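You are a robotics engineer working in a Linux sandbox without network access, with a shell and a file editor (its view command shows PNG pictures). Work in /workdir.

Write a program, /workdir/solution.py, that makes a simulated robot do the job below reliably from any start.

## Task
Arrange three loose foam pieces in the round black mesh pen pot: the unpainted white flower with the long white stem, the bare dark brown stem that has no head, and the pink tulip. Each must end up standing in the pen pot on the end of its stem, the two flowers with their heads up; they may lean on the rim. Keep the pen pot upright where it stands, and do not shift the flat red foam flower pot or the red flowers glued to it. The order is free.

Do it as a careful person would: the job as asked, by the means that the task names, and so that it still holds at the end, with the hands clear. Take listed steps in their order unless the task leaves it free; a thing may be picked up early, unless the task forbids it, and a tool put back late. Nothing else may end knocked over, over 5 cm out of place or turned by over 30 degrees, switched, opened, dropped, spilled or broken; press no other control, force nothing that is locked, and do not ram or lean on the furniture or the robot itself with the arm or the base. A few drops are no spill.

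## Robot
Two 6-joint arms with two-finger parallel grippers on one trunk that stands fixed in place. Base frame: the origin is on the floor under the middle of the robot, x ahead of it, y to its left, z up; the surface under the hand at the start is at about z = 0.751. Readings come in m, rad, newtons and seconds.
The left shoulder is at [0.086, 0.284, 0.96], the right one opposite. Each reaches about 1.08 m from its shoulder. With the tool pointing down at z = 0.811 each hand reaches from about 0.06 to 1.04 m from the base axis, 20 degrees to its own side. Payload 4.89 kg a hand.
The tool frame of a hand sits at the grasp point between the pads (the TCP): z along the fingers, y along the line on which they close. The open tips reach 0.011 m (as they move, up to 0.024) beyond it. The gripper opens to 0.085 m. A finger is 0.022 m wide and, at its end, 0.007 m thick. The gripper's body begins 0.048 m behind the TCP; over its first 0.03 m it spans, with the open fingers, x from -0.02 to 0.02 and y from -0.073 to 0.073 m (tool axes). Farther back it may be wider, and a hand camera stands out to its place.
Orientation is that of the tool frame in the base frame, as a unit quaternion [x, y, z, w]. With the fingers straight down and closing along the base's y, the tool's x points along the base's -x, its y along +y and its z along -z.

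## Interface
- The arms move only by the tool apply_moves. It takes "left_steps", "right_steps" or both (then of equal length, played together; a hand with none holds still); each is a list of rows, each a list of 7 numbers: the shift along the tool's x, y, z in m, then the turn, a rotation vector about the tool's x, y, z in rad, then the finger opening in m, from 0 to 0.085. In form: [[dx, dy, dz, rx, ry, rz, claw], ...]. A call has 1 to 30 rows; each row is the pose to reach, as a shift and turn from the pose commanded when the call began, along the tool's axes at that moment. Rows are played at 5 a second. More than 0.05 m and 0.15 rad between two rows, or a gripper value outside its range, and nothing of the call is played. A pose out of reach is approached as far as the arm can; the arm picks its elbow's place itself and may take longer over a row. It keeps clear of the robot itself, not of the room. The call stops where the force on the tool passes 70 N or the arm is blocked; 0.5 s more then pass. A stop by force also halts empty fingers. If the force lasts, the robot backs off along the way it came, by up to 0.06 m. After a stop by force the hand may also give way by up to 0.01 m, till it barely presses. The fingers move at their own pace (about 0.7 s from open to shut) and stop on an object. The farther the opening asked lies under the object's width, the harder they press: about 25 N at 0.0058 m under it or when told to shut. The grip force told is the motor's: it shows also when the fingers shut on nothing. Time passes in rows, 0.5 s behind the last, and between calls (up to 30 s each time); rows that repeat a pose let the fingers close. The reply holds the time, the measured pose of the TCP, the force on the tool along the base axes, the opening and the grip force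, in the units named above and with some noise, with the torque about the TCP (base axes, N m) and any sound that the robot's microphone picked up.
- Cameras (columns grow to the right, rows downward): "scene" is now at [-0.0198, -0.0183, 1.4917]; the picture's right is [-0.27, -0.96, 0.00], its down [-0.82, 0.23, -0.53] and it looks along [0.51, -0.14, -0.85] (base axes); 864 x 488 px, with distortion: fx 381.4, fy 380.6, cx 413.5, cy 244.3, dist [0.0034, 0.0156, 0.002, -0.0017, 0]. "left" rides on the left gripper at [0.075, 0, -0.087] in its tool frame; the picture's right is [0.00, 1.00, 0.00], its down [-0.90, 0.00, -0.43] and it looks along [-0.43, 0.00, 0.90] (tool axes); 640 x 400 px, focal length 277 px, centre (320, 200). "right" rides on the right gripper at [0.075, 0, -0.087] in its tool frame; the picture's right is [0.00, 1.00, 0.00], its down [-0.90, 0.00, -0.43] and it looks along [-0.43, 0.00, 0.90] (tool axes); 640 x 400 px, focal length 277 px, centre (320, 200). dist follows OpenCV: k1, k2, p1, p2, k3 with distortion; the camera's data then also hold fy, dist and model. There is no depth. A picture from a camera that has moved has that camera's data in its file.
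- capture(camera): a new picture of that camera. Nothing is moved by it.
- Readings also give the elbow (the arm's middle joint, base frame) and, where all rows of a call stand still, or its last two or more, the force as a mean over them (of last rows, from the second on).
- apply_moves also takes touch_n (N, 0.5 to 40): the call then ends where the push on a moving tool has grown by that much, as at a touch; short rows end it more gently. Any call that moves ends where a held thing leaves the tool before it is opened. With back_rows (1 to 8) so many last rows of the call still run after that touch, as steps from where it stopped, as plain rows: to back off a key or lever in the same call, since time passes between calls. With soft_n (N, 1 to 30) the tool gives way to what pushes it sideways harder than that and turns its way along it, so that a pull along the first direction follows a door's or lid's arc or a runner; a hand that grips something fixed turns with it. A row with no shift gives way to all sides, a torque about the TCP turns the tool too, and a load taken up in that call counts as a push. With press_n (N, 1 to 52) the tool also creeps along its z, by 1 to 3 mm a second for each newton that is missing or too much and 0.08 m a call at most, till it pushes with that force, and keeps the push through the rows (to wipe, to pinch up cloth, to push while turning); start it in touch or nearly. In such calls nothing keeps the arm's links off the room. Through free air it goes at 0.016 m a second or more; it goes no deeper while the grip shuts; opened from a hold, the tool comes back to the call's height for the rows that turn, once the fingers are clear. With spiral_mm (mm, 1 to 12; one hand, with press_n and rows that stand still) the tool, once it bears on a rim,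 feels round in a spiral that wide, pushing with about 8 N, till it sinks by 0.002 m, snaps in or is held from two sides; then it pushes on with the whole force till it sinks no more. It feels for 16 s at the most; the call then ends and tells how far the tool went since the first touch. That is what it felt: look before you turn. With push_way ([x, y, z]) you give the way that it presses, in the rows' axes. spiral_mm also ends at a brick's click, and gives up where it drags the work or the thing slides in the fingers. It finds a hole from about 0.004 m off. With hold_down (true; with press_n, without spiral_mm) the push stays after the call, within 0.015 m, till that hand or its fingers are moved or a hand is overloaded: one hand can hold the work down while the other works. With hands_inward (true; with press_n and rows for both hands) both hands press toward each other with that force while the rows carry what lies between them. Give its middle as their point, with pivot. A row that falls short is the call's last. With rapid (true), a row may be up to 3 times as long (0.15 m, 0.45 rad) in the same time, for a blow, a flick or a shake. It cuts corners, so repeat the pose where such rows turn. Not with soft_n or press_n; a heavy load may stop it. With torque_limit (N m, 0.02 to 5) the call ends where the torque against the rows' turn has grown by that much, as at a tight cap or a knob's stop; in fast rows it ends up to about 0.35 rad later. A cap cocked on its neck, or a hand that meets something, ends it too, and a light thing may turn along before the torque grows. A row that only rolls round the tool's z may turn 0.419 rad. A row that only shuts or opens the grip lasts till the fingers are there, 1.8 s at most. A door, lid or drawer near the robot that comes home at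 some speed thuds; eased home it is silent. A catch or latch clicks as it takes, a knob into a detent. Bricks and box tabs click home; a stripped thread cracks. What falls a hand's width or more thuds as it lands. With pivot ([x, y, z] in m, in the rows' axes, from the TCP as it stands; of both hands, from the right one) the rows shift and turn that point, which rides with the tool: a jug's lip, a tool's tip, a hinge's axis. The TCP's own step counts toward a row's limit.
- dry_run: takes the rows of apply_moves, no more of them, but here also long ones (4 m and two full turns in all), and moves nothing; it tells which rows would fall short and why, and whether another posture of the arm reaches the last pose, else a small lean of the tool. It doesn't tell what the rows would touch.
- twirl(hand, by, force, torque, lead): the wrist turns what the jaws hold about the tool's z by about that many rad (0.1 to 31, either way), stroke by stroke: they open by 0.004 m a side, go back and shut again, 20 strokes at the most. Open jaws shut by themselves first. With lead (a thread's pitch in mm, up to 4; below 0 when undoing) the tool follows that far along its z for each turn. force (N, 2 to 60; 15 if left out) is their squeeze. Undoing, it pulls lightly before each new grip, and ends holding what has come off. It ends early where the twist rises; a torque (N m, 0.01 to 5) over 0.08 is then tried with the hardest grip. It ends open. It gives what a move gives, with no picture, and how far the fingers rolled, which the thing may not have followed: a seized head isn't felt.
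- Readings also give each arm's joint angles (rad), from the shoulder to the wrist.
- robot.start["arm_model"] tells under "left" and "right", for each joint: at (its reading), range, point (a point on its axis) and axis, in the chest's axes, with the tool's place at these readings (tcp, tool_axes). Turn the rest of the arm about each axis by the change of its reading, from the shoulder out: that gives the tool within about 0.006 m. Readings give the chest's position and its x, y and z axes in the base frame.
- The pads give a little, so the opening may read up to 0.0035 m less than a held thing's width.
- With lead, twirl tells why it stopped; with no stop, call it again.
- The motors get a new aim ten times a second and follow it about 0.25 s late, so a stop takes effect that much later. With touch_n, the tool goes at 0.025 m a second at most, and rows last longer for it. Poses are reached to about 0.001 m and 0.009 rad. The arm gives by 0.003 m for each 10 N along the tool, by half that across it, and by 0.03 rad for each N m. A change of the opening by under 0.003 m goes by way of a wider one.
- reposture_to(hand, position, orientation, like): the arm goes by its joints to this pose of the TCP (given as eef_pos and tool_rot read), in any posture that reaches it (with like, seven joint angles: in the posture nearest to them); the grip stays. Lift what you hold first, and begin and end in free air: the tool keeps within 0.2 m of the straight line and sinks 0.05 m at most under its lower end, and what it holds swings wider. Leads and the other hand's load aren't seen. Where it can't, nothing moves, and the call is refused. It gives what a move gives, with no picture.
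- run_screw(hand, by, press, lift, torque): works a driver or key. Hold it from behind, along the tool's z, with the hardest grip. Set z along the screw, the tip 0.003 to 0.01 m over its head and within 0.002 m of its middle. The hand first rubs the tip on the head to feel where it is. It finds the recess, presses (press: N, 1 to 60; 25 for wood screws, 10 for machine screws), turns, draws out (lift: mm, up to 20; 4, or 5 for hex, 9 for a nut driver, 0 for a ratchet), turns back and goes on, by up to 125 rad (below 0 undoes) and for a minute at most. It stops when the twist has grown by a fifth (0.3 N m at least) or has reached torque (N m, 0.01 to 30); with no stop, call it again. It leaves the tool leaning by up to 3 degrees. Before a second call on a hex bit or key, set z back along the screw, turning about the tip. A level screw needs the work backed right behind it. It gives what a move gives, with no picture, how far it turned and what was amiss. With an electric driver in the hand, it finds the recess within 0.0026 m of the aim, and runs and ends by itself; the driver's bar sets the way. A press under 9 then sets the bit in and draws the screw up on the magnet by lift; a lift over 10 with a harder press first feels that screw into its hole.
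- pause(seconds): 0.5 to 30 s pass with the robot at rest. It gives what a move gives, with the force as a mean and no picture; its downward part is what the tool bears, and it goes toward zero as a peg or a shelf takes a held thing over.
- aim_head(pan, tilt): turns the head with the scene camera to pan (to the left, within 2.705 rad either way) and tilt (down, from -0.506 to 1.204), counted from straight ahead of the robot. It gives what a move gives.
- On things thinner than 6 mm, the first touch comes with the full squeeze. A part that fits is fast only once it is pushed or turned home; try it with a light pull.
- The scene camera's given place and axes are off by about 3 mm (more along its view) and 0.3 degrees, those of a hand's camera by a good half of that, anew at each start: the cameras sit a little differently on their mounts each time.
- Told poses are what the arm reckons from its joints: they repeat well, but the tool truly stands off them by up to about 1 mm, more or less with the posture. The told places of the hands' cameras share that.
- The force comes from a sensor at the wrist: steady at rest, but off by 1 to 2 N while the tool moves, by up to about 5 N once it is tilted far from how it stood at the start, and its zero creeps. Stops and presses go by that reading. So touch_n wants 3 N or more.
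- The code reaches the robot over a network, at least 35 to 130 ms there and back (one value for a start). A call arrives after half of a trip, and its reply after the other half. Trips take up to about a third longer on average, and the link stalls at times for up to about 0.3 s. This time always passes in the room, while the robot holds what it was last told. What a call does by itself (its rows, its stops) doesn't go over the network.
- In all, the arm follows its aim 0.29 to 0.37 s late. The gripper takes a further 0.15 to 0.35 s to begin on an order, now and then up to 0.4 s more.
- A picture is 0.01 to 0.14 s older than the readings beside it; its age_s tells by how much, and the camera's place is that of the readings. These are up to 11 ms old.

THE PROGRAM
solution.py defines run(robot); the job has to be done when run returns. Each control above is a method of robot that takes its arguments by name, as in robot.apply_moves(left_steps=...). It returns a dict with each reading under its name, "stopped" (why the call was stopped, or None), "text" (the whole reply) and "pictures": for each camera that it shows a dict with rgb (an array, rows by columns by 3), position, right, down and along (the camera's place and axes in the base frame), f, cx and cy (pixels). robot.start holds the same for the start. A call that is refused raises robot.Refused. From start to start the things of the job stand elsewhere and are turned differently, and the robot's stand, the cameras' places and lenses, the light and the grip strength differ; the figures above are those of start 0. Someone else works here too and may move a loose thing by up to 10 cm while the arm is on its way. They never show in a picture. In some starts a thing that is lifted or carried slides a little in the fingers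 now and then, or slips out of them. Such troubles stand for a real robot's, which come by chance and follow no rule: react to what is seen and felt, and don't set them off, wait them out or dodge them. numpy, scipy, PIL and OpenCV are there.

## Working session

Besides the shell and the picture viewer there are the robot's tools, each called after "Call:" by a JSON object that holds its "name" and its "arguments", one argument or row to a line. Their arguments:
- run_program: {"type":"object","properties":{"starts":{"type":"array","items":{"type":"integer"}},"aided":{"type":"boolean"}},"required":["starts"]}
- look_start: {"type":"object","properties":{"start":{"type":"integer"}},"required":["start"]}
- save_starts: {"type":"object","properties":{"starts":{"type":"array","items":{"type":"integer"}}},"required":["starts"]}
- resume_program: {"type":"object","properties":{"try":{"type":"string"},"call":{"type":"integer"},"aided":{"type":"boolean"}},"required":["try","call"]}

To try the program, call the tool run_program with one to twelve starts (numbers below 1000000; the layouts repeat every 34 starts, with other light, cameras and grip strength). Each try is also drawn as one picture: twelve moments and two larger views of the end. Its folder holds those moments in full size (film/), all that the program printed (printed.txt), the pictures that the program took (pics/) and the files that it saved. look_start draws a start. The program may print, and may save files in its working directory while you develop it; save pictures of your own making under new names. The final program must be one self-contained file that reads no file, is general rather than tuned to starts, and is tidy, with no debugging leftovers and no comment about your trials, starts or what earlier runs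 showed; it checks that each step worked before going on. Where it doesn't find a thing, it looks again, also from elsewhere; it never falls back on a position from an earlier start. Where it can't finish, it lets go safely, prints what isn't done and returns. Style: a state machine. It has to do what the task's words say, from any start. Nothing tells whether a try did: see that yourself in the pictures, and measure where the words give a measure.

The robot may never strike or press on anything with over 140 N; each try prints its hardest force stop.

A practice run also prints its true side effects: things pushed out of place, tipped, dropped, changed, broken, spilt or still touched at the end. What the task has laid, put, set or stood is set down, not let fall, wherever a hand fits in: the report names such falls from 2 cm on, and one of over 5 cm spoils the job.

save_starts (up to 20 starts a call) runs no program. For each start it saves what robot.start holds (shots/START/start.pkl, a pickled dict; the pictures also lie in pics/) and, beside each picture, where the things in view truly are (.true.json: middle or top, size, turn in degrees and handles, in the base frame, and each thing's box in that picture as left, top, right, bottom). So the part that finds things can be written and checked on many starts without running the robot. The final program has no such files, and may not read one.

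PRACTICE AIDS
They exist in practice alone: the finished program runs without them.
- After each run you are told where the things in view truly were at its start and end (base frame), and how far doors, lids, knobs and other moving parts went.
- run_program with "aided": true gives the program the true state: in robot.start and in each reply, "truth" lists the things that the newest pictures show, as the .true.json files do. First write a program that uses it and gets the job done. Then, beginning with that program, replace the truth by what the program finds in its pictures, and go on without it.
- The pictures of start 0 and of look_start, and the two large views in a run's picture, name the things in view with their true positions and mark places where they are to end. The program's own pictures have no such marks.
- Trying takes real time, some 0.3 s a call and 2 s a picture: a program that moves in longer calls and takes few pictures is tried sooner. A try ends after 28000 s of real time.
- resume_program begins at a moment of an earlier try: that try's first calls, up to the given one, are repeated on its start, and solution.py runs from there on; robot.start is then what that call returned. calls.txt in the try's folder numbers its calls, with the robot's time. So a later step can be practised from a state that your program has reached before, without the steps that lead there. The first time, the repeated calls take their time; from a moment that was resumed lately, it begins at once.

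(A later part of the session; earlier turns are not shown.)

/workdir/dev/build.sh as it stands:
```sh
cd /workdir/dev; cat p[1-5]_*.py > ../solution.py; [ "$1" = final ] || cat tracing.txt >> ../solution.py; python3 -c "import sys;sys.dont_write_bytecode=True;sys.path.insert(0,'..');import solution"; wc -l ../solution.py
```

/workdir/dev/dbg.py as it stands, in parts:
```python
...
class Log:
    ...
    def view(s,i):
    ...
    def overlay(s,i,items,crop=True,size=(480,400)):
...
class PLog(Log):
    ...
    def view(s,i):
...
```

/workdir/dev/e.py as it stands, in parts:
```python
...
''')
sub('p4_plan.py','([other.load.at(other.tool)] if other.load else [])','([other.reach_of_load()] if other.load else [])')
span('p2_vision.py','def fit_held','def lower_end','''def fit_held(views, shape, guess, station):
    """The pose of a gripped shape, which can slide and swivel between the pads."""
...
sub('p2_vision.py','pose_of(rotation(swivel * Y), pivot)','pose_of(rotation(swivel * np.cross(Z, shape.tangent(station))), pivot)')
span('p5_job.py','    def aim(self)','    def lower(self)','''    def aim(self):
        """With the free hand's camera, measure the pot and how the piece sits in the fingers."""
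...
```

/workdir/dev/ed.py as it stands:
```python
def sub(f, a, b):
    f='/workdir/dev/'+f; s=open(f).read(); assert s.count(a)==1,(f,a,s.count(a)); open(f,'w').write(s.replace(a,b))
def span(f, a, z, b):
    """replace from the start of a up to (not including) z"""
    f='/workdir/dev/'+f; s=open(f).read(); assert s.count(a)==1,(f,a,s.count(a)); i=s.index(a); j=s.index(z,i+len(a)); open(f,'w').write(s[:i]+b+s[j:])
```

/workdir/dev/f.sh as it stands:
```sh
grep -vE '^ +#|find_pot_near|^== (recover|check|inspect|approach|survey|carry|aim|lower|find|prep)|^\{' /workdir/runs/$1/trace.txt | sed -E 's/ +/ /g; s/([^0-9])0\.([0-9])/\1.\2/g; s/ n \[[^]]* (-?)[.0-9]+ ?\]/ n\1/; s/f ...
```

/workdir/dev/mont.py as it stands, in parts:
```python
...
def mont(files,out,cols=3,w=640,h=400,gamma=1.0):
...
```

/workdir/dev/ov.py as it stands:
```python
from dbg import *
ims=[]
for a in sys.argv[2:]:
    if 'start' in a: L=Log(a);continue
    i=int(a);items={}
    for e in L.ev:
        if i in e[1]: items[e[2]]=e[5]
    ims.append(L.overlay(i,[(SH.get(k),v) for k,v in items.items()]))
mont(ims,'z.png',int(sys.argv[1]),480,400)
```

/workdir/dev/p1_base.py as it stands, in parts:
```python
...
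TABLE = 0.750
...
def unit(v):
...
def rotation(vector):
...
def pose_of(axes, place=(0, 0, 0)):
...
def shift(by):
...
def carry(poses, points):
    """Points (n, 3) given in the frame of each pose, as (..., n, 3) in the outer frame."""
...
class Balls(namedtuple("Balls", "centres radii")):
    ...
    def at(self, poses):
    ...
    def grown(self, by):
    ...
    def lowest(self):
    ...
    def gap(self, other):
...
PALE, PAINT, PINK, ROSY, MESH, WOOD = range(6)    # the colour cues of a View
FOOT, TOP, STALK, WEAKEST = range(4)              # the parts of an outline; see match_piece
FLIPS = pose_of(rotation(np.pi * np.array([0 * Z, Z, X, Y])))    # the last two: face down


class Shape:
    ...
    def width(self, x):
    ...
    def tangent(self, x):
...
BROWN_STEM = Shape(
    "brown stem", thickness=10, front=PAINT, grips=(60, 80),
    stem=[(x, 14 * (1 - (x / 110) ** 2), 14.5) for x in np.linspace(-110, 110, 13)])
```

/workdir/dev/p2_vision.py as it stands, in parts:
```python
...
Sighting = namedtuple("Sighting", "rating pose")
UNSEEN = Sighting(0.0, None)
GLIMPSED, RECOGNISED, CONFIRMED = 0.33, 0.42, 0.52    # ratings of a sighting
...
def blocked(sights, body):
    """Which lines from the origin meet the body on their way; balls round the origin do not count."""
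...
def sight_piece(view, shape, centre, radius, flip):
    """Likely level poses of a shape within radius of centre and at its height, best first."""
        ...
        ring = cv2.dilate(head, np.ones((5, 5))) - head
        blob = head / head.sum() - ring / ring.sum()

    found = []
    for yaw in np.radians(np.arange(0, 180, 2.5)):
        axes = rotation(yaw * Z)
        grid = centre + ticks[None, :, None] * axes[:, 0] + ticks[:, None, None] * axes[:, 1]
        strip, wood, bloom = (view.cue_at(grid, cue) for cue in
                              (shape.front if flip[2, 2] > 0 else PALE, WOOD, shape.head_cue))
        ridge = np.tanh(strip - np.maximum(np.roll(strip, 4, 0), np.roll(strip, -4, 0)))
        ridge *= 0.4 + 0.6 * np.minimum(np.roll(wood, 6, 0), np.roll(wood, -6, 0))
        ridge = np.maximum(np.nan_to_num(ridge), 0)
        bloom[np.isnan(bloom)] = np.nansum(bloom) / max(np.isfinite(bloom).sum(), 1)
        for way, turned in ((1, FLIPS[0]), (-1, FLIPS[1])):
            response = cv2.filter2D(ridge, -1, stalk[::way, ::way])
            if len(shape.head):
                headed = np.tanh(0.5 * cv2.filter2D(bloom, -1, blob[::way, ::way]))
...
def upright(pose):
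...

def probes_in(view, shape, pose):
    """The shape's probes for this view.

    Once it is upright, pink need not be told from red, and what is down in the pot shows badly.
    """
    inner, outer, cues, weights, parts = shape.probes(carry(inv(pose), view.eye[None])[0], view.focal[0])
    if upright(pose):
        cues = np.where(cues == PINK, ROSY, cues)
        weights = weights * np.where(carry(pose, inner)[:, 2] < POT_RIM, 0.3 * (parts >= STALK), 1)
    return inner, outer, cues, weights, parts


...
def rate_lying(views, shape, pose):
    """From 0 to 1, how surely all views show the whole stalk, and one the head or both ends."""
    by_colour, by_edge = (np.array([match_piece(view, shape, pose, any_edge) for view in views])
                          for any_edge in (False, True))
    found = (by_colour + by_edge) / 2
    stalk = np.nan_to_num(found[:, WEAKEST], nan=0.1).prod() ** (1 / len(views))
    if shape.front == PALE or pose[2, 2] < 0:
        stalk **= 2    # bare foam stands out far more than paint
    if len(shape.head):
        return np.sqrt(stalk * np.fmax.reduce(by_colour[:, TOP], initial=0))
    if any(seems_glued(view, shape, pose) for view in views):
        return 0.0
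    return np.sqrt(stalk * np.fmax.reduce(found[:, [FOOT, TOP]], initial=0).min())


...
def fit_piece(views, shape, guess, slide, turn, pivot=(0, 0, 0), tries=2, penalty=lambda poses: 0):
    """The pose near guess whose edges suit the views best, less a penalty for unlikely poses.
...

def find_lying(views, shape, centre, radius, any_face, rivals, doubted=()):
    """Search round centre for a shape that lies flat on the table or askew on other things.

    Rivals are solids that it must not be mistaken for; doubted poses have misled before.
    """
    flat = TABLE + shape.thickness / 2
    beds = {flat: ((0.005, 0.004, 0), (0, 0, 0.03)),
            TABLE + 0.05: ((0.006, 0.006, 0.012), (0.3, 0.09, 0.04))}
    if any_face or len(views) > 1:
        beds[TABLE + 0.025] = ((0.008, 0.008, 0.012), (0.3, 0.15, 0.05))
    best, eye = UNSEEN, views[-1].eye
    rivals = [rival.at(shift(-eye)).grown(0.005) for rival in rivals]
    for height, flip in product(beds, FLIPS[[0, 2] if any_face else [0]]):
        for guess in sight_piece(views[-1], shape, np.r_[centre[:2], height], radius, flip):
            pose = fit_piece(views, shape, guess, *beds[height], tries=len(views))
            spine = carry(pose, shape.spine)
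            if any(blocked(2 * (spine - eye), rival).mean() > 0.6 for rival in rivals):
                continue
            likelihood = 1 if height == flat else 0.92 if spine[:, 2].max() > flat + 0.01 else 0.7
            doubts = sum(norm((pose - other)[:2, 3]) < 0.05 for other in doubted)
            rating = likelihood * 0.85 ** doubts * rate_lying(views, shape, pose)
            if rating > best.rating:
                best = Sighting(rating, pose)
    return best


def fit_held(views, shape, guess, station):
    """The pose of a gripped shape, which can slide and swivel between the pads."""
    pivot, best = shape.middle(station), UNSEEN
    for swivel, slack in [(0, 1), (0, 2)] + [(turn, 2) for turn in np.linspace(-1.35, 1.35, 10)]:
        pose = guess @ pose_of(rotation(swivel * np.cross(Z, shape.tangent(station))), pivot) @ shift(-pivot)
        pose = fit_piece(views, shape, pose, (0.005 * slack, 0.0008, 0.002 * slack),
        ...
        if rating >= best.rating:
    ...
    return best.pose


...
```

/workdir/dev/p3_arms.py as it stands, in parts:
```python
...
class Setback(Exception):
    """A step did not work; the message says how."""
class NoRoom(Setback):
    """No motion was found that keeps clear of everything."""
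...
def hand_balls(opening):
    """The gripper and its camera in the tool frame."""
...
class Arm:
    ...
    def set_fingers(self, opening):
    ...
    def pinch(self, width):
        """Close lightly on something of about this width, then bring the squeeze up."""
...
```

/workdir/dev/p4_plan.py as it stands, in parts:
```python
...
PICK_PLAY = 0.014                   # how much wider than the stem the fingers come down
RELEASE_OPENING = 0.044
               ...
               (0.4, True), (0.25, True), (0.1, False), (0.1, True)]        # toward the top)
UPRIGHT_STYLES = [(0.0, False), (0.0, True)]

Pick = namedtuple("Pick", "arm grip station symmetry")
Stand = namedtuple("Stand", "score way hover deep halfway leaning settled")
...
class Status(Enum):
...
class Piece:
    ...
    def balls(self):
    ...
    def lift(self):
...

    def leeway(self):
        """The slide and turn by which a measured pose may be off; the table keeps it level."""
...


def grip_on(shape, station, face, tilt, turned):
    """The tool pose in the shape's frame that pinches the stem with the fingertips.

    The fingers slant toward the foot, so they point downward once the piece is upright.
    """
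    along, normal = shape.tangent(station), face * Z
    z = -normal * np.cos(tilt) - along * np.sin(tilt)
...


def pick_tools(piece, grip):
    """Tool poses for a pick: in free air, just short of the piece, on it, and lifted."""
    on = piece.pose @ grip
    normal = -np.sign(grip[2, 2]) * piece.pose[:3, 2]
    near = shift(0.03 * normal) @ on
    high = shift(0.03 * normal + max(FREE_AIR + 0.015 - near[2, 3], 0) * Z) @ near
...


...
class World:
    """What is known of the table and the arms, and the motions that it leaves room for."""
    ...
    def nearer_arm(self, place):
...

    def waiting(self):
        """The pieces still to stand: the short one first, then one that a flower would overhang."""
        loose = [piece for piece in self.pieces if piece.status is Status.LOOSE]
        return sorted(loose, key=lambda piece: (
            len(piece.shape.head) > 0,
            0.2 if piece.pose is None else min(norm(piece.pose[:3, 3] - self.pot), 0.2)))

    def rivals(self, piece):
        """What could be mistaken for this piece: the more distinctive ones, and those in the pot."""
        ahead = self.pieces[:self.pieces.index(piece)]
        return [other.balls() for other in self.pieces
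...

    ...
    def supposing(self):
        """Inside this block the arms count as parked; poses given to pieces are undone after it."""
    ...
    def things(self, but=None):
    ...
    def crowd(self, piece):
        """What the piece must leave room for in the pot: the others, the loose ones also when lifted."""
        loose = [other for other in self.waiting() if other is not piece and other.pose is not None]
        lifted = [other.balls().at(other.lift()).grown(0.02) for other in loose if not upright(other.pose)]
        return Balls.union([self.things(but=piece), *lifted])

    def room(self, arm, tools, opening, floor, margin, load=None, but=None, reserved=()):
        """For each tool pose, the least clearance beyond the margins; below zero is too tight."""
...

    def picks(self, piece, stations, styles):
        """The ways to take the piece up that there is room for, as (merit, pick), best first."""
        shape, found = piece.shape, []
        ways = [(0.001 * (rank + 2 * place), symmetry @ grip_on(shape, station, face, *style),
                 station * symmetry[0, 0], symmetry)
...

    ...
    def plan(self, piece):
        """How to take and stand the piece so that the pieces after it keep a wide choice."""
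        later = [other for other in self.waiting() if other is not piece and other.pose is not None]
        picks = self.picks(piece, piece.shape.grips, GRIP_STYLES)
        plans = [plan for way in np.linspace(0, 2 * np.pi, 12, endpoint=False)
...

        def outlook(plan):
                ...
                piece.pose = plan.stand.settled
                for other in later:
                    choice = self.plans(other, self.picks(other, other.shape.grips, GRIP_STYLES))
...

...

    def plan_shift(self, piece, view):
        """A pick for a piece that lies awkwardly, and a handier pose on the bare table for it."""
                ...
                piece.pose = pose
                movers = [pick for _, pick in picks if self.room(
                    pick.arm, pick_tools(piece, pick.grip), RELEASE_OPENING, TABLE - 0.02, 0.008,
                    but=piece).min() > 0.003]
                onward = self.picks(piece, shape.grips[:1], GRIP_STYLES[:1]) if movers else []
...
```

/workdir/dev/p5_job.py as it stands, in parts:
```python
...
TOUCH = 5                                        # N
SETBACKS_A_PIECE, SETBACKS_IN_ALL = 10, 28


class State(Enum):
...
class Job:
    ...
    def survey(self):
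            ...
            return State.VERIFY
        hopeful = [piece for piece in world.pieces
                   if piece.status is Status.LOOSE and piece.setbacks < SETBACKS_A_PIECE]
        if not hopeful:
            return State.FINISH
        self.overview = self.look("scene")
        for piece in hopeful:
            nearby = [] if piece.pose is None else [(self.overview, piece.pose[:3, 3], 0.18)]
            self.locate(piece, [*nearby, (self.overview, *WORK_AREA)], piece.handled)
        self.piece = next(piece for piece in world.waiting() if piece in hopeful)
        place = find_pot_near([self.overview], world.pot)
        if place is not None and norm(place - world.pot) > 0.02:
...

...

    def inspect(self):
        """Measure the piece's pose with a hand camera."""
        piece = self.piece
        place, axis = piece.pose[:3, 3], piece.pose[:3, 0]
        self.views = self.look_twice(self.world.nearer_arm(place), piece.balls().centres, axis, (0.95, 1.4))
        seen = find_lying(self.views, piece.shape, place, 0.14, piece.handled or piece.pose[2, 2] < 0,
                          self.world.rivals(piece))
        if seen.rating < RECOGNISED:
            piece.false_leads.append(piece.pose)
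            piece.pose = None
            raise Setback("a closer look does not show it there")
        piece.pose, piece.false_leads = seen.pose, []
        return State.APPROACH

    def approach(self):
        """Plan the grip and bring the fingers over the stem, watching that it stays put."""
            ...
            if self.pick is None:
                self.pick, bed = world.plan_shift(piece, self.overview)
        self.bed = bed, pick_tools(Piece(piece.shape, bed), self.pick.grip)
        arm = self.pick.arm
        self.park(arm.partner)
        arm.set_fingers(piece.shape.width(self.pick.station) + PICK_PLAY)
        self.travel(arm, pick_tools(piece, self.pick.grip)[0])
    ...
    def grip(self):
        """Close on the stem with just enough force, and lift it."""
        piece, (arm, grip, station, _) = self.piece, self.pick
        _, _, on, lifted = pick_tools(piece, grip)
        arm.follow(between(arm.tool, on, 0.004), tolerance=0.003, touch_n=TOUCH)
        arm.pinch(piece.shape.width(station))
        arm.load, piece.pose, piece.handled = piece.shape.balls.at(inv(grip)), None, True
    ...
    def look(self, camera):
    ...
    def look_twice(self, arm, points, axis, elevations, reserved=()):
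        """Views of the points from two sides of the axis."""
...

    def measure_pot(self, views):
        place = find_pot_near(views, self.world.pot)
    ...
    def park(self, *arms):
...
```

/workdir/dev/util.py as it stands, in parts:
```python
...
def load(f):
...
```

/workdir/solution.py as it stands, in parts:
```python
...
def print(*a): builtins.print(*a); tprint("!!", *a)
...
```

Call:
{"name": "run_program", "arguments": {
  "starts": [34,16]
}}

```text
start 34: the program ran to its end; ended at 533 s after 170 calls; force stops 0; side effects: none; picture: runs/016_start34/film.png
truly, at the start (base frame, m): unpainted foam flower middle [0.502, -0.309, 0.755], turned -6.0 degrees; foam stem middle [0.439, 0.358, 0.755], turned 1.0 degrees; foam tulip middle [0.698, 0.004, 0.799], turned 89.0 degrees; foam offcut middle [0.679, 0.351, 0.819], turned 96.0 degrees; foam offcut middle [0.704, 0.328, 0.81], turned 144.0 degrees; foam offcut middle [0.722, 0.228, 0.823], turned 94.0 degrees; foam offcut middle [0.778, 0.357, 0.828], turned 121.0 degrees; foam offcut middle [0.731, 0.222, 0.806], turned 67.0 degrees; foam offcut middle [0.678, 0.233, 0.789], turned 2.0 degrees; foam offcut middle [0.78, 0.338, 0.806], turned 101.0 degrees; foam scrap middle [0.74, 0.407, 0.793], turned 102.0 degrees; foam offcut middle [0.692, 0.417, 0.786], turned 65.0 degrees; foam bar middle [0.731, 0.428, 0.795], turned 29.0 degrees; foam offcut middle [0.792, 0.348, 0.79], turned 55.0 degrees; foam leaf middle [0.806, 0.26, 0.786], turned 177.0 degrees; unpainted foam leaf middle [0.86, 0.248, 0.8], turned 15.0 degrees
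truly, at the end (base frame, m): unpainted foam flower middle [0.309, 0.045, 0.893], turned 52.0 degrees; pen pot top [0.358, 0.1, 0.754], turned 79.0 degrees; foam stem middle [0.455, 0.291, 0.767], turned 3.0 degrees; foam tulip middle [0.439, 0.128, 0.891], turned 22.0 degrees
truly, parts that move: wooden box lid turns from 0 (shut) to 100 (open) degrees: -0 at the start, -0 to -0 on the way, -0 at the end
APPROACH (brown stem): it has been moved
GRIP (brown stem): it slipped out of the fingers
APPROACH (brown stem): it lies where neither hand can take it
APPROACH (brown stem): it lies where neither hand can take it
INSPECT (brown stem): a closer look does not show it there
APPROACH (brown stem): it lies where neither hand can take it
APPROACH (brown stem): it lies where neither hand can take it
APPROACH (brown stem): it lies where neither hand can take it
APPROACH (brown stem): it lies where neither hand can take it
APPROACH (brown stem): it lies where neither hand can take it
AIM (pink tulip): it has swivelled in the fingers
Not done. Not seen standing in the pen pot: brown stem.

start 16: the program ran to its end; ended at 578 s after 156 calls; force stops 0; side effects: none; picture: runs/016_start16/film.png
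truly, at the start (base frame, m): unpainted foam flower middle [0.375, -0.004, 0.756], turned -88.0 degrees; pen pot top [0.448, 0.129, 0.754], turned -86.0 degrees; foam stem middle [0.363, 0.484, 0.755], turned -108.0 degrees; foam tulip middle [0.648, 0.004, 0.799], turned 89.0 degrees; foam flower middle [0.759, -0.046, 0.791], turned 90.0 degrees; foam flower middle [0.756, 0.033, 0.791], turned 90.0 degrees; foam flower middle [0.761, -0.124, 0.791], turned 90.0 degrees; foam offcut middle [0.642, 0.417, 0.786], turned 65.0 degrees; foam offcut middle [0.629, 0.351, 0.819], turned 96.0 degrees; foam bar middle [0.681, 0.428, 0.795], turned 29.0 degrees; foam sheet offcut middle [0.624, 0.581, 0.766], turned 102.0 degrees; foam flower middle [0.785, 0.084, 0.791], turned 90.0 degrees; foam scrap middle [0.69, 0.407, 0.793], turned 102.0 degrees; foam flower middle [0.804, -0.163, 0.791], turned 90.0 degrees; foam offcut middle [0.654, 0.328, 0.81], turned 144.0 degrees; foam offcut middle [0.728, 0.357, 0.828], turned 121.0 degrees
truly, at the end (base frame, m): unpainted foam flower middle [0.38, 0.096, 0.89], turned 30.0 degrees; pen pot top [0.448, 0.129, 0.754], turned -86.0 degrees; foam stem middle [0.483, 0.138, 0.846], turned -169.0 degrees; foam tulip middle [0.668, 0.064, 0.87], turned 75.0 degrees
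truly, parts that move: wooden box lid turns from 0 (shut) to 100 (open) degrees: -0 at the start, -0 to -0 on the way, -0 at the end
APPROACH (brown stem): it has been moved
INSPECT (pink tulip): a closer look does not show it there
INSPECT (pink tulip): a closer look does not show it there
SEARCH (pink tulip): it is not to be seen on the table
SEARCH (pink tulip): it is not to be seen on the table
Not done. Not seen standing in the pen pot: pink tulip.
```

```bash
cd /workdir/dev && bash f.sh 016_start34 | head -40; echo; bash f.sh 016_start16 | head -44
```

```text
 lying [10] pink tulip .64 at [.697 .001 .795] ax [-1. .03 .04] n [[.52, .86, .71, .5]] 5.8s
 lying [10] white flower .66 at [ .504 -.313 .755] ax [.09 1. 0. ] n [[.96, .54, .93, .89]] 5.2s
 lying [10] brown stem .68 at [.437 .351 .755] ax [ 1. -.02 0. ] n [[.67, .69, .65, .59]] 4.3s
 lying [12, 14] brown stem .65 at [.44 .354 .755] ax [ 1. -.03 0. ] n [[.71, .66, .57, .53], [.74, .83, .64, .54]] 3.9s
 at [.438 .354 .755] ax [ 1. -.02 0. ] n [.74 .62 .45 .43]
 at [.438 .354 .755] ax [ 1. -.02 0. ] n [.74 .62 .45 .43]
 plan left tilt .60 A0 st .06 score 19.5 way 42 lean at [.387 .127 .848]
!! APPROACH (brown stem): it has been moved
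 lying [23] pink tulip .64 at [.697 .002 .793] ax [-1. .03 .03] n [[.57, .89, .7, .49]] 2.1s
 lying [23] white flower .66 at [ .504 -.313 .755] ax [.09 1. 0. ] n [[.96, .55, .93, .89]] 1.4s
 lying [23] brown stem .66 at [.432 .279 .755] ax [1. .05 0. ] n [[.8, .65, .65, .6]] 1.3s
 lying [25, 27] brown stem .59 at [.433 .281 .755] ax [1. .06 0. ] n [[.89, .56, .66, .62], [.69, .54, .6, .51]] 3.8s
 at [.434 .281 .755] ax [1. .06 0. ] n [.66 .49 .47 .41]
 at [.433 .281 .755] ax [1. .06 0. ] n [ nan .55 .52 .46]
 plan left tilt .60 A0 st .06 score 20.0 way 48 lean at [.382 .132 .848]
== grip t=93.9 cpu=43
!! GRIP (brown stem): it slipped out of the fingers
 lying [39] pink tulip .65 at [.698 .002 .793] ax [-1. .02 .04] n [[.51, .88, .7, .5]] 2.0s
 lying [39] white flower .66 at [ .504 -.313 .755] ax [ .09 1. -0. ] n [[.95, .54, .93, .89]] 1.5s
 lying [39] brown stem .83 at [.434 .279 .798] ax [ 1. .07 -.03] n- [[.95, .99, .96, .93]] 3.9s
 lying [41, 43] brown stem .68 at [.454 .294 .775] ax [ 1. .06 -0. ] n- [[.94, .95, .86, .79], [.81, .66, .82, .7]] 6.3s
!! APPROACH (brown stem): it lies where neither hand can take it
 lying [45] pink tulip .63 at [.744 .004 .756] ax [-1. .01 0. ] n [[.28, .76, .6, .44]] 2.0s
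 lying [45] white flower .66 at [ .504 -.313 .755] ax [.09 1. 0. ] n [[.95, .55, .93, .89]] 1.4s
 lying [45] brown stem .84 at [.45 .289 .773] ax [1. .05 .02] n- [[.94, .99, .96, .94]] 3.9s
 lying [47, 49] brown stem .63 at [.455 .295 .775] ax [ 1. .06 -.01] n- [[.85, .9, .84, .76], [.54, .64, .8, .69]] 6.3s
!! APPROACH (brown stem): it lies where neither hand can take it
 lying [51] pink tulip .62 at [.7 .001 .793] ax [-1. .03 .04] n [[.54, .85, .69, .47]] 1.9s
 lying [51] white flower .66 at [ .504 -.313 .755] ax [ .09 1. -0. ] n [[.96, .55, .93, .89]] 1.5s
 lying [51] brown stem .84 at [.451 .289 .771] ax [1. .05 .02] n- [[.94, .99, .96, .94]] 3.8s
 lying [53, 55] brown stem .40 at [.466 .284 .758] ax [-1. -.02 .04] n- [[.87, .08, .87, .78], [.69, .68, .47, .27]] 6.5s
!! INSPECT (brown stem): a closer look does not show it there
 lying [57] pink tulip .63 at [.696 .001 .796] ax [-1. .03 .04] n [[.58, .88, .7, .48]] 2.0s
 lying [57] white flower .66 at [ .504 -.313 .755] ax [.09 1. 0. ] n [[.96, .54, .93, .9]] 1.5s
 lying [57] brown stem .71 at [.434 .279 .797] ax [ 1. .07 -.03] n- [[.95, .99, .96, .94]] 13.3s
 lying [59, 61] brown stem .65 at [.454 .294 .775] ax [1. .06 0. ] n- [[.94, .95, .85, .76], [.84, .74, .81, .68]] 6.8s
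!! APPROACH (brown stem): it lies where neither hand can take it
 lying [63] pink tulip .64 at [.697 .002 .793] ax [-1. .02 .04] n [[.55, .89, .69, .48]] 2.2s
 lying [63] white flower .66 at [ .504 -.313 .755] ax [.09 1. 0. ] n [[.96, .55, .93, .89]] 1.6s
 lying [63] brown stem .84 at [.45 .289 .773] ax [1. .05 .02] n- [[.94, .99, .96, .94]] 3.9s

 lying [10] pink tulip .68 at [.686 .009 .756] ax [-1. .01 0. ] n [[.21, .79, .65, .5]] 5.7s
 lying [10] white flower .67 at [ .376 -.004 .755] ax [ 1. .04 -0. ] n [[.97, .47, .98, .98]] 5.3s
 lying [10] brown stem .68 at [.359 .49 .755] ax [-.35 -.94 0. ] n [[.79, .64, .63, .59]] 4.0s
 lying [12, 14] brown stem .71 at [.359 .486 .755] ax [-.36 -.93 -0. ] n [[.83, .73, .69, .63], [.82, .72, .75, .65]] 4.1s
 at [.359 .486 .755] ax [-.36 -.93 -0. ] n [.81 .68 .56 .5 ]
 at [.359 .486 .755] ax [-.36 -.93 -0. ] n [.81 .68 .56 .5 ]
 plan left tilt .60 A0 st -.06 score 26.5 way 18 lean at [.484 .141 .848]
!! APPROACH (brown stem): it has been moved
 lying [23] pink tulip .69 at [.686 .009 .756] ax [-1. .01 -0. ] n [[.32, .79, .67, .52]] 1.9s
 lying [23] white flower .67 at [ .376 -.004 .755] ax [ 1. .04 -0. ] n [[.97, .46, .98, .98]] 1.5s
 lying [23] brown stem .66 at [.395 .431 .755] ax [-.38 -.92 0. ] n [[.74, .74, .58, .53]] 1.3s
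 lying [25, 27] brown stem .73 at [.395 .426 .755] ax [-.4 -.92 -0. ] n [[.78, .79, .65, .56], [.26, .84, .74, .68]] 4.0s
 at [.395 .426 .755] ax [-.4 -.92 0. ] n [.7 .64 .47 .38]
 at [.395 .427 .755] ax [-.39 -.92 0. ] n [.66 nan .51 .4 ]
 plan left tilt .60 A0 st -.06 score 26.4 way 19 lean at [.485 .138 .848]
== grip t=94.2 cpu=42
 fit_held [40, 42, 43] brown stem foot moved [-1.6 -8.5 -.5] gain .55>.96 at [.444 .127 .991] ax [-.13 -.06 -.99] n- [[nan, .95, .96, .94], [nan, .91, .86, .62], [nan, nan, .8
 plan left tilt .64 A0 st -.06 score 26.4 way 10 lean at [.485 .135 .848]
 fit_held [45, 46] brown stem foot moved [-.4 -.2 .7] gain .87>.88 at [.463 .13 .993] ax [-.13 -.02 -.99] n- [[nan, .94, .87, .65], [nan, nan, .8, .68]] 1.5s
 fit_held [48, 49] brown stem foot moved [-.8 -.6 -.1] gain .87>.91 at [.462 .132 .88 ] ax [-.13 -.03 -.99] n- [[.8, nan, .94, .87], [.93, nan, .78, .64]] 1.7s
== release t=134.5 cpu=48
== verify t=139.5 cpu=48
 standing [54, 56] brown stem .72 at [.486 .138 .842] ax [-.61 -.13 -.78] n [[.68, nan, .74, .62], [.0, nan, .76, .7]] foot [-28. -6. 6.] 2.7s
 lying [60] pink tulip .69 at [.686 .009 .756] ax [-1. .01 0. ] n [[.17, .8, .66, .51]] 1.8s
 lying [60] white flower .67 at [ .376 -.004 .755] ax [ 1. .04 -0. ] n [[.96, .46, .98, .98]] 1.4s
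 lying [62, 64] white flower .54 at [ .375 -.004 .755] ax [1. .03 0. ] n [[.39, .44, .9, .87], [.0, .32, .81, .71]] 4.6s
 at [ .375 -.004 .755] ax [1. .03 0. ] n [1. .44 .97 .95]
 at [ .375 -.004 .755] ax [1. .03 0. ] n [ nan nan .95 .92]
 plan right tilt .60 A0 st .03 score 23.5 way 207 lean at [.38 .115 .902]
== grip t=182.3 cpu=62
 fit_held [77, 79, 80] white flower foot moved [ 20.9 -36.7 3.3] gain .32>.94 at [.425 .133 1.047] ax [-.18 .15 .97] n [[.94, nan, .94, .9], [.94, nan, .91, .83], [nan, nan, .
 plan right tilt .40 A0 st .03 score 22.6 way 191 lean at [.394 .087 .904]
 fit_held [82, 83] white flower foot moved [.6 .1 1.3] gain .80>.85 at [.445 .097 1.049] ax [-.07 -.05 1. ] n [[.83, nan, .85, .53], [nan, nan, .73, .34]] 1.0s
 fit_held [85, 86] white flower foot moved [-.4 -.3 -.3] gain .74>.77 at [.446 .097 .936] ax [-.05 -.05 1. ] n [[nan, .52, .83, .63], [nan, nan, .81, .61]] 1.7s
== release t=223.8 cpu=68
== verify t=228.9 cpu=68
 standing [91, 93] white flower .62 at [.382 .096 .891] ax [-.54 -.16 .83] n [[nan, .0, .82, .6], [nan, .44, .92, .82]] foot [29. -3. 8.] 4.1s
 standing [91, 93] brown stem .62 at [.489 .139 .844] ax [-.61 -.12 -.79] n [[.49, nan, .87, .6], [.1, nan, .71, .2]] foot [-27. -2. 7.] 3.2s
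 lying [98] pink tulip .44 at [.762 .031 .798] ax [-.45 .89 .05] n [[.0, .75, .49, .17]] 2.1s
 lying [98] pink tulip .45 at [.761 .03 .8 ] ax [-.44 .9 .04] n [[.0, .75, .49, .17]] 6.2s
 lying [101, 103] pink tulip .00 None 1.7s
!! INSPECT (pink tulip): a closer look does not show it there
 lying [106] pink tulip .39 at [.762 .03 .799] ax [-.44 .9 .04] n [[.0, .74, .49, .17]] 6.6s
 lying [109, 111] pink tulip .00 None 1.8s
```

View /workdir/runs/016_start16/film.png

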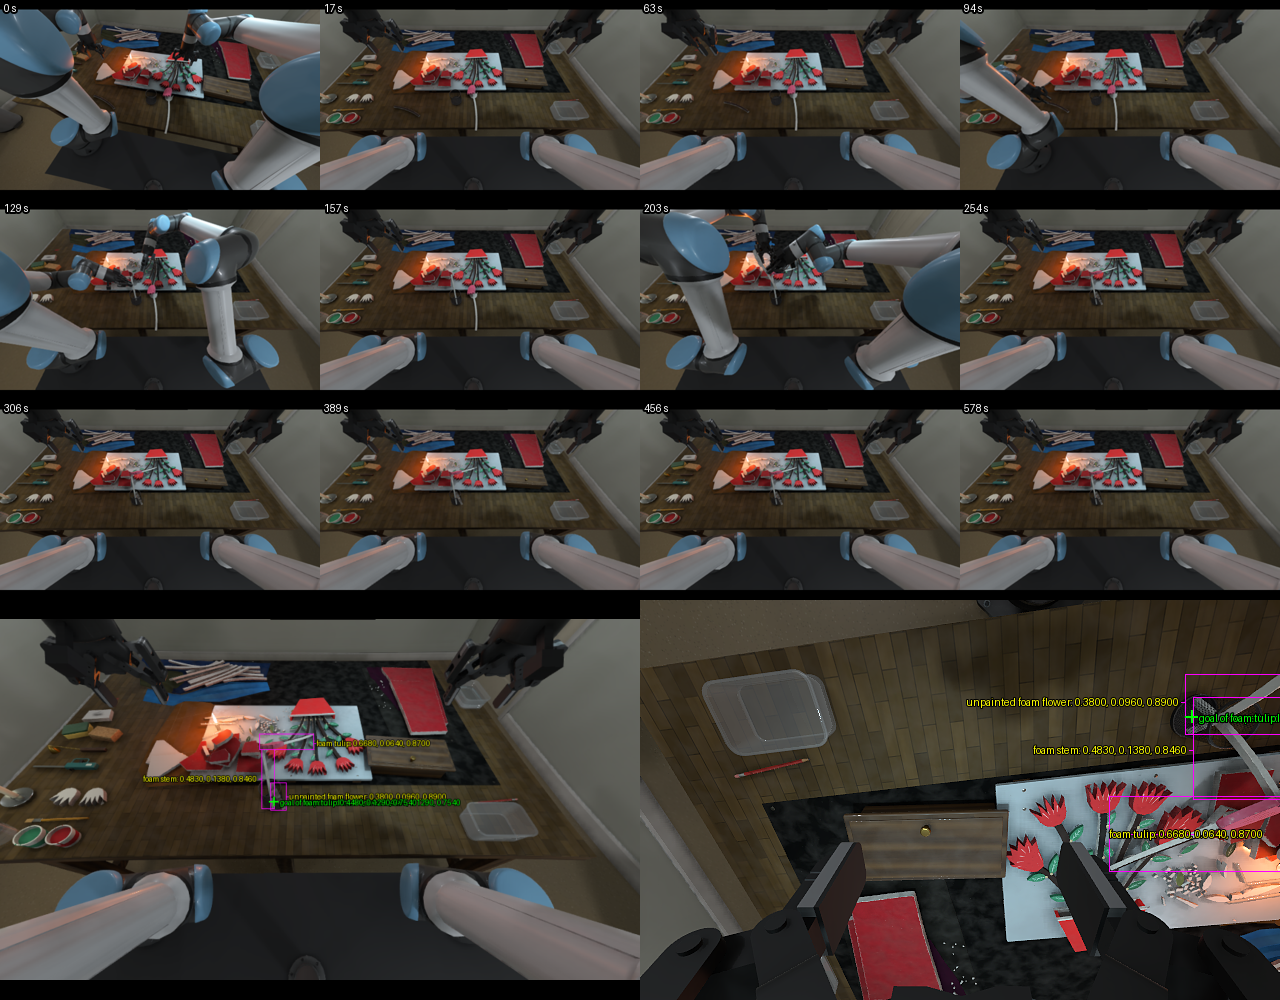

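```bash
cd /workdir/dev && export OMP_NUM_THREADS=1 OPENBLAS_NUM_THREADS=1 && grep -n -A9 '== grip t=93' ../runs/016_start34/trace.txt | cut -c1-260; grep 'find_lying \[41' ../runs/016_start34/trace.txt; python3 ov.py 3 016_start34 41 43 55
```

```text
51:== grip t=93.9 cpu=43
52-      #33 l 9 [0.4964, 0.2946, 0.7771] o 0.0281 0.1 F [1.4, 0.5, -0.1] q [0.002, 0.555, 0.0, 1.84, 1.796, 1.609, -0.059]  
53-      #34 l 3 [0.4964, 0.2945, 0.7771] o 0.0151 10.6 F [1.7, 0.9, 0.0] q [0.002, 0.555, 0.0, 1.84, 1.796, 1.609, -0.059]  
54-      #35 l 3 [0.4964, 0.2945, 0.7771] o 0.0151 15.3 F [1.1, 0.5, -0.6] q [0.002, 0.555, 0.0, 1.84, 1.796, 1.609, -0.059]  
55-      #36 l 13 [0.4962, 0.2945, 0.9104] o 0.0115 0.1 F [2.0, 0.8, -1.5] q [0.002, 0.356, 0.0, 1.726, 1.485, 1.609, -0.059] stopped in row 13 (left hand): the held thing left the tool; the commanded pose is now the measured one 
56-!! GRIP (brown stem): it slipped out of the fingers
57-== recover t=103.9 cpu=43
58-== survey t=103.9 cpu=43
59-      #37 l 10 [0.38, 0.3231, 1.2327] o 0.0115 0.0 F [-0.3, 0.8, -0.2] q [-0.119, -0.4, 0.0, 1.651, 1.251, 1.571, 0.005]  
60-      #38 l 3 [0.3801, 0.3231, 1.2327] o 0.085 0.0 F [0.0, 0.8, -0.3] q [-0.119, -0.4, 0.0, 1.651, 1.25, 1.571, 0.005]  
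    find_lying [41, 43] brown stem 0.68 at [0.454 0.294 0.775] ax [ 1.    0.06 -0.  ] n [-0.06  0.89 -0.45] [[0.94, 0.95, 0.86, 0.79], [0.81, 0.66, 0.82, 0.7]]  6.3s
```

View /workdir/dev/z.png

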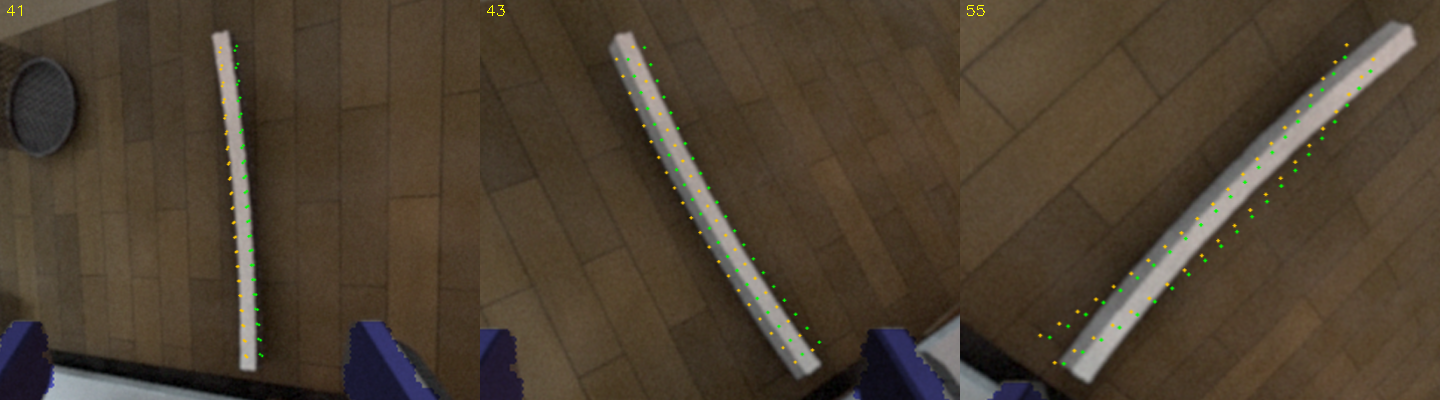

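```bash
cd /workdir/dev && export OMP_NUM_THREADS=1 OPENBLAS_NUM_THREADS=1 && python3 - <<'E'
from ed import *
sub('p1_base.py','''    # the last two: face down
''','''    # the last two: face down
ON_EDGE = pose_of(rotation(np.pi / 2 * np.array([X, -X])))
''')
sub('p2_vision.py','(shape.front if flip[2, 2] > 0 else PALE, WOOD','(shape.front if flip[2, 2] > 0.5 else PALE, WOOD')
sub('p2_vision.py','if shape.front == PALE or pose[2, 2] < 0:','if shape.front == PALE or pose[2, 2] < 0.5:')
span('p2_vision.py','def find_lying(','def fit_held(','''def ways_to_lie(shape, any_face, close):
    """How a shape may rest: its turn, its height, their play, and whether that is on other things."""
    for flip in FLIPS[[0, 2] if any_face else [0]]:
        yield flip, TABLE + shape.thickness / 2, ((0.005, 0.004, 0), (0, 0, 0.03)), False
        yield flip, TABLE + 0.05, ((0.006, 0.006, 0.012), (0.3, 0.09, 0.04)), True
        if any_face or close:
            yield flip, TABLE + 0.025, ((0.008, 0.008, 0.012), (0.3, 0.15, 0.05)), True
    if any_face and not len(shape.head):
        for flip in ON_EDGE:
            yield flip, TABLE - shape.balls.at(flip).lowest(), ((0.005, 0, 0.004), (0, 0.03, 0.02)), False


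def find_lying(views, shape, centre, radius, any_face, rivals, doubted=()):
    """Search round centre for a shape that lies on the table or askew on other things.

    Rivals are solids that it must not be mistaken for; doubted poses have misled before.
    """
    best, eye = UNSEEN, views[-1].eye
    rivals = [rival.at(shift(-eye)).grown(0.005) for rival in rivals]
    for flip, height, play, propped in ways_to_lie(shape, any_face, close=len(views) > 1):
        for guess in sight_piece(views[-1], shape, np.r_[centre[:2], height], radius, flip):
            pose = fit_piece(views, shape, guess, *play, tries=len(views))
            spine = carry(pose, shape.spine)
            if any(blocked(2 * (spine - eye), rival).mean() > 0.6 for rival in rivals):
                continue
            credible = spine[:, 2].max() > TABLE + 0.015 and not on_edge(pose)
            likelihood = (0.92 if credible else 0.7) if propped else 1
            doubts = sum(norm((pose - other)[:2, 3]) < 0.05 for other in doubted)
            rating = likelihood * 0.85 ** doubts * rate_lying(views, shape, pose)
            if rating > best.rating:
                best = Sighting(rating, pose)
    return best


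''')
sub('p2_vision.py','''def probes_in(''','''def on_edge(pose):
    return abs(pose[2, 1]) > 0.85


def probes_in(''')
# planning
sub('p4_plan.py','"arm grip station symmetry")','"arm grip station symmetry")')
sub('p4_plan.py','''def grip_on(shape, station, face, tilt, turned):
    """The tool pose in the shape's frame that pinches the stem with the fingertips.
''','''def grip_on(shape, station, normal, tilt, turned):
    """The tool pose in the shape's frame that pinches the stem from the side of this normal.
''')
sub('p4_plan.py','along, normal = shape.tangent(station), face * Z','along = shape.tangent(station)')
sub('p4_plan.py','''    normal = -np.sign(grip[2, 2]) * piece.pose[:3, 2]
''','''    side = 1 if across_faces(grip) else 2
    normal = -np.sign(grip[side, 2]) * piece.pose[:3, side]
''')
sub('p4_plan.py','''def pick_tools(''','''def across_faces(grip):
    return abs(grip[2, 1]) > 0.7


def pinched_width(shape, pick):
    return shape.thickness if across_faces(pick.grip) else shape.width(pick.station)


def pick_tools(''')
sub('p4_plan.py','def picks(self, piece, stations, styles):','def picks(self, piece, stations, styles, normal=Z):')
sub('p4_plan.py','grip_on(shape, station, face, *style)','grip_on(shape, station, face * normal, *style)')
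sub('p4_plan.py','''    def plan_shift(''','''    def plan_tip(self, piece):
        """A pick for a piece that rests on its edge, and a slanting pose from which it settles flat."""
        middle = carry(piece.pose, piece.shape.middle(np.zeros(1)))[0]
        face_up = unit(np.cross(piece.pose[:3, 2], Z))
        for slant, (_, pick) in product((0.7, -0.7), self.picks(piece, np.zeros(1), UPRIGHT_STYLES, Y)):
            pose = pose_of(rotation(slant * face_up), middle + 0.009 * Z) @ shift(-middle) @ piece.pose
            if self.can_lay(piece, pick, pose):
                return pick, pose
        raise NoRoom("it rests on its edge where neither hand can tip it over")

    def can_lay(self, piece, pick, pose):
        tools = pick_tools(Piece(piece.shape, pose), pick.grip)
        return self.room(pick.arm, tools, RELEASE_OPENING, TABLE - 0.02, 0.008, but=piece).min() > 0.003

    def plan_shift(''')
sub('p4_plan.py','''[pick for _, pick in picks if self.room(
                    pick.arm, pick_tools(piece, pick.grip), RELEASE_OPENING, TABLE - 0.02, 0.008,
                    but=piece).min() > 0.003]''','[pick for _, pick in picks if self.can_lay(piece, pick, pose)]')
span('p4_plan.py','    def waiting(self):','    def rivals(','''    def waiting(self):
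        """The pieces still to stand and not given up on, the short one first."""
        loose = [piece for piece in self.pieces
                 if piece.status is Status.LOOSE and piece.setbacks < SETBACKS_A_PIECE]
        return sorted(loose, key=lambda piece: len(piece.shape.head) > 0)

    def others_waiting(self, piece):
        return [other for other in self.waiting() if other is not piece and other.pose is not None]

''')
sub('p4_plan.py','''        loose = [other for other in self.waiting() if other is not piece and other.pose is not None]
        lifted = [other.balls().at(other.lift()).grown(0.02) for other in loose if not upright(other.pose)]
''','''        lifted = [other.balls().at(other.lift()).grown(0.02)
                  for other in self.others_waiting(piece) if not upright(other.pose)]
''')
sub('p4_plan.py','''        later = [other for other in self.waiting() if other is not piece and other.pose is not None]
''','')
sub('p4_plan.py','for other in later:','for other in self.others_waiting(piece):')
sub('p4_plan.py','''UPRIGHT_STYLES = [(0.0, False), (0.0, True)]
''','''UPRIGHT_STYLES = [(0.0, False), (0.0, True)]
SETBACKS_A_PIECE, SETBACKS_IN_ALL = 10, 28
''')
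sub('p5_job.py','SETBACKS_A_PIECE, SETBACKS_IN_ALL = 10, 28\n','')
sub('p4_plan.py','''    def leeway(self):''','''    def covers(self, other):
        """Whether lifting the other piece would lift this one too."""
        mine, theirs = self.balls(), other.balls()
        apart = mine.centres[:, None] - theirs.centres
        over = norm(apart[..., :2], axis=-1) < mine.radii[:, None] + theirs.radii + 0.015
        return apart[over, 2].sum() > 0.004 * over.sum()

    def leeway(self):''')
# job
sub('p5_job.py','''        hopeful = [piece for piece in world.pieces
                   if piece.status is Status.LOOSE and piece.setbacks < SETBACKS_A_PIECE]
        if not hopeful:
            return State.FINISH
        self.overview = self.look("scene")
        for piece in hopeful:
''','''        if not world.waiting():
            return State.FINISH
        self.piece, self.overview = world.waiting()[0], self.look("scene")
        for piece in sorted(world.waiting(), key=world.pieces.index):
''')
sub('p5_job.py','''        self.piece = next(piece for piece in world.waiting() if piece in hopeful)
''','')
span('p5_job.py','    def inspect(self):','    def approach(','''    def inspect(self):
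        """Measure the piece and those next to it with a hand camera; one on top goes first."""
        heap = [self.piece] + [other for other in self.world.others_waiting(self.piece)
                               if other.balls().gap(self.piece.balls()) < 0.07]
        views = {}
        for self.piece in reversed(heap):
            views[self.piece] = self.measure_lying(self.piece)
        self.piece = min(heap, key=lambda piece: sum(other.covers(piece) for other in heap))
        self.views = views[self.piece]
        return State.APPROACH

''')
sub('p5_job.py','''    def measure_pot(''','''    def measure_lying(self, piece):
        """Refine the pose of a piece on the table; returns the views that showed it."""
        place, axis = piece.pose[:3, 3], piece.pose[:3, 0]
        arm = self.world.nearer_arm(place)
        self.park(arm.partner)
        views = self.look_twice(arm, piece.balls().centres, axis, (0.95, 1.4))
        any_face = piece.handled or piece.pose[2, 2] < 0.5
        seen = find_lying(views, piece.shape, place, 0.14, any_face, self.world.rivals(piece))
        if seen.rating < RECOGNISED:
            piece.false_leads.append(piece.pose)
            piece.pose = None
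            raise Setback("a closer look does not show it there")
        piece.pose, piece.false_leads = seen.pose, []
        return views

    def measure_pot(''')
sub('p5_job.py','''                self.pick, bed = world.plan_shift(piece, self.overview)
''','''                self.pick, bed = (world.plan_tip(piece) if on_edge(piece.pose)
                                  else world.plan_shift(piece, self.overview))
''')
sub('p5_job.py','arm.set_fingers(piece.shape.width(self.pick.station) + PICK_PLAY)','arm.set_fingers(pinched_width(piece.shape, self.pick) + PICK_PLAY)')
sub('p5_job.py','''        piece, (arm, grip, station, _) = self.piece, self.pick
        _, _, on''','''        piece, arm, grip = self.piece, self.pick.arm, self.pick.grip
        _, _, on''')
sub('p5_job.py','arm.pinch(piece.shape.width(station))','arm.pinch(pinched_width(piece.shape, self.pick))')
E
cat > t31.py <<'E'
from dbg import *
L=Log('016_start34');ims=[]
for ids in ([39],[45],[41,43],[47,49],[53,55],[59,61]):
    V=[L.view(i) for i in ids];t=time.process_time()
    s=find_lying(V,BROWN_STEM,np.array([.44,.28,.75]),.14,True,[]);print(ids,f'{s.rating:.2f}',s.pose[:3,3],s.pose[:3,0],s.pose[:3,1],f'{time.process_time()-t:.1f}s')
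    if ids[0] in (41,53): ims+=[L.overlay(i,[(BROWN_STEM,s.pose)],size=(360,300)) for i in ids]
mont(ims,'z.png',4,360,300)
class R: start=pickle.load(open(f'../shots/0/start.pkl','rb'))
w=World(R);w.pot=np.array([.358,.1,.75]);p=w.pieces[2];p.pose=s.pose
with w.supposing():
    print(w.plan(p));k,pose=w.plan_tip(p)
print(k.arm.side,pose);print(pick_tools(p,k.grip)[:,:3,3]);T=pick_tools(Piece(p.shape,pose),k.grip);print(T[:,:3,3],T[2,:3,2],[hand_balls(o).at(T[2]).lowest() for o in (.01,.024)],hand_balls(.01).at(p.pose@k.grip).lowest())
E
python3 t31.py
```

```text
[39] 0.95 [0.451 0.287 0.771] [ 0.999  0.049 -0.001] [-0.001 -0.    -1.   ] 5.2s
[45] 0.95 [0.452 0.288 0.771] [0.999 0.048 0.   ] [ 0.  0. -1.] 5.2s
[41, 43] 0.70 [0.455 0.291 0.771] [ 0.998  0.054 -0.019] [-0.019 -0.001 -1.   ] 9.1s
[47, 49] 0.69 [0.456 0.291 0.771] [ 0.998  0.053 -0.015] [-0.015 -0.001 -1.   ] 9.1s
[53, 55] 0.74 [0.455 0.291 0.771] [ 0.998  0.054 -0.018] [-0.018 -0.001 -1.   ] 9.4s
[59, 61] 0.72 [0.455 0.291 0.771] [ 0.998  0.053 -0.017] [-0.017 -0.001 -1.   ] 9.1s
Plan(score=-0.05, pick=None, stand=None)
left [[ 0.998 -0.052 -0.041  0.456]
 [ 0.065  0.642  0.764  0.282]
 [-0.013 -0.765  0.644  0.777]
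 [ 0.     0.     0.     1.   ]]
[[0.445 0.291 0.915]
 [0.445 0.29  0.808]
 [0.444 0.29  0.778]
 [0.444 0.29  0.908]]
[[0.448 0.239 0.908]
 [0.446 0.258 0.805]
 [0.445 0.277 0.782]
 [0.445 0.277 0.903]] [-0.052  0.642 -0.765] [np.float64(0.7559548758586881), np.float64(0.7517748171138112)] 0.7527932357857374
```

View /workdir/dev/z.png

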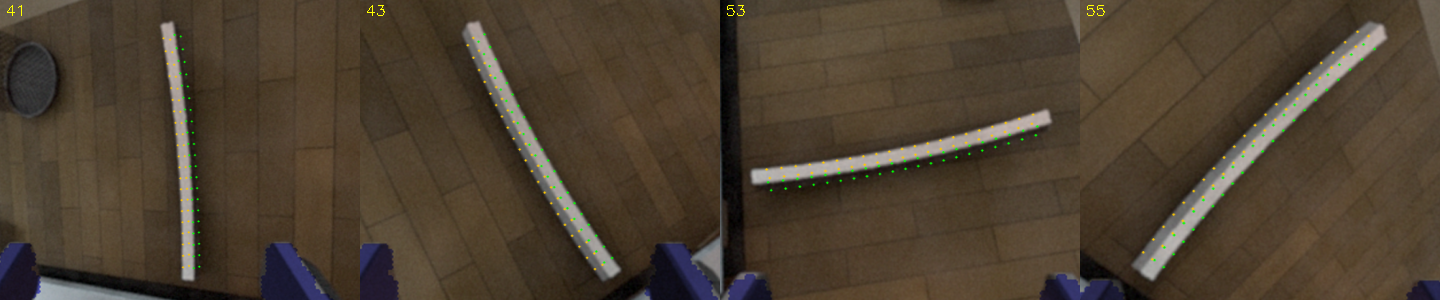

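```bash
cd /workdir/dev && export OMP_NUM_THREADS=1 OPENBLAS_NUM_THREADS=1 && rm -f case_*; for s in 0 4; do (python3 t8.py $s 0.0$((s/2)) > o_$s.txt 2>&1 &  python3 t8.py $((s+1)) 0.0$((s/2)) > o_$((s+1)).txt 2>&1; wait); done; grep -E 'FAIL|SHIFT|Error|ROUTE' o_[0145].txt | cut -c1-130; ls case_*; bash build.sh; cp ../solution.py sol_017.py
```

```text
o_1.txt:   white v9 v11 SHIFT right 0.00 [0.007 0.   ] mv26 right tilt 0.60 A0 st 0.03 0.9s appr6 carry17 score 20>21 way 189>187 
o_4.txt:   white v9 v11 SHIFT right -0.02 [0.002 0.01 ] mv8 right tilt 0.60 A0 st 0.03 0.9s appr7 carry34 score 23>23 way 206>210 
case_1_19.pkl
case_4_8.pkl
1677 ../solution.py
```

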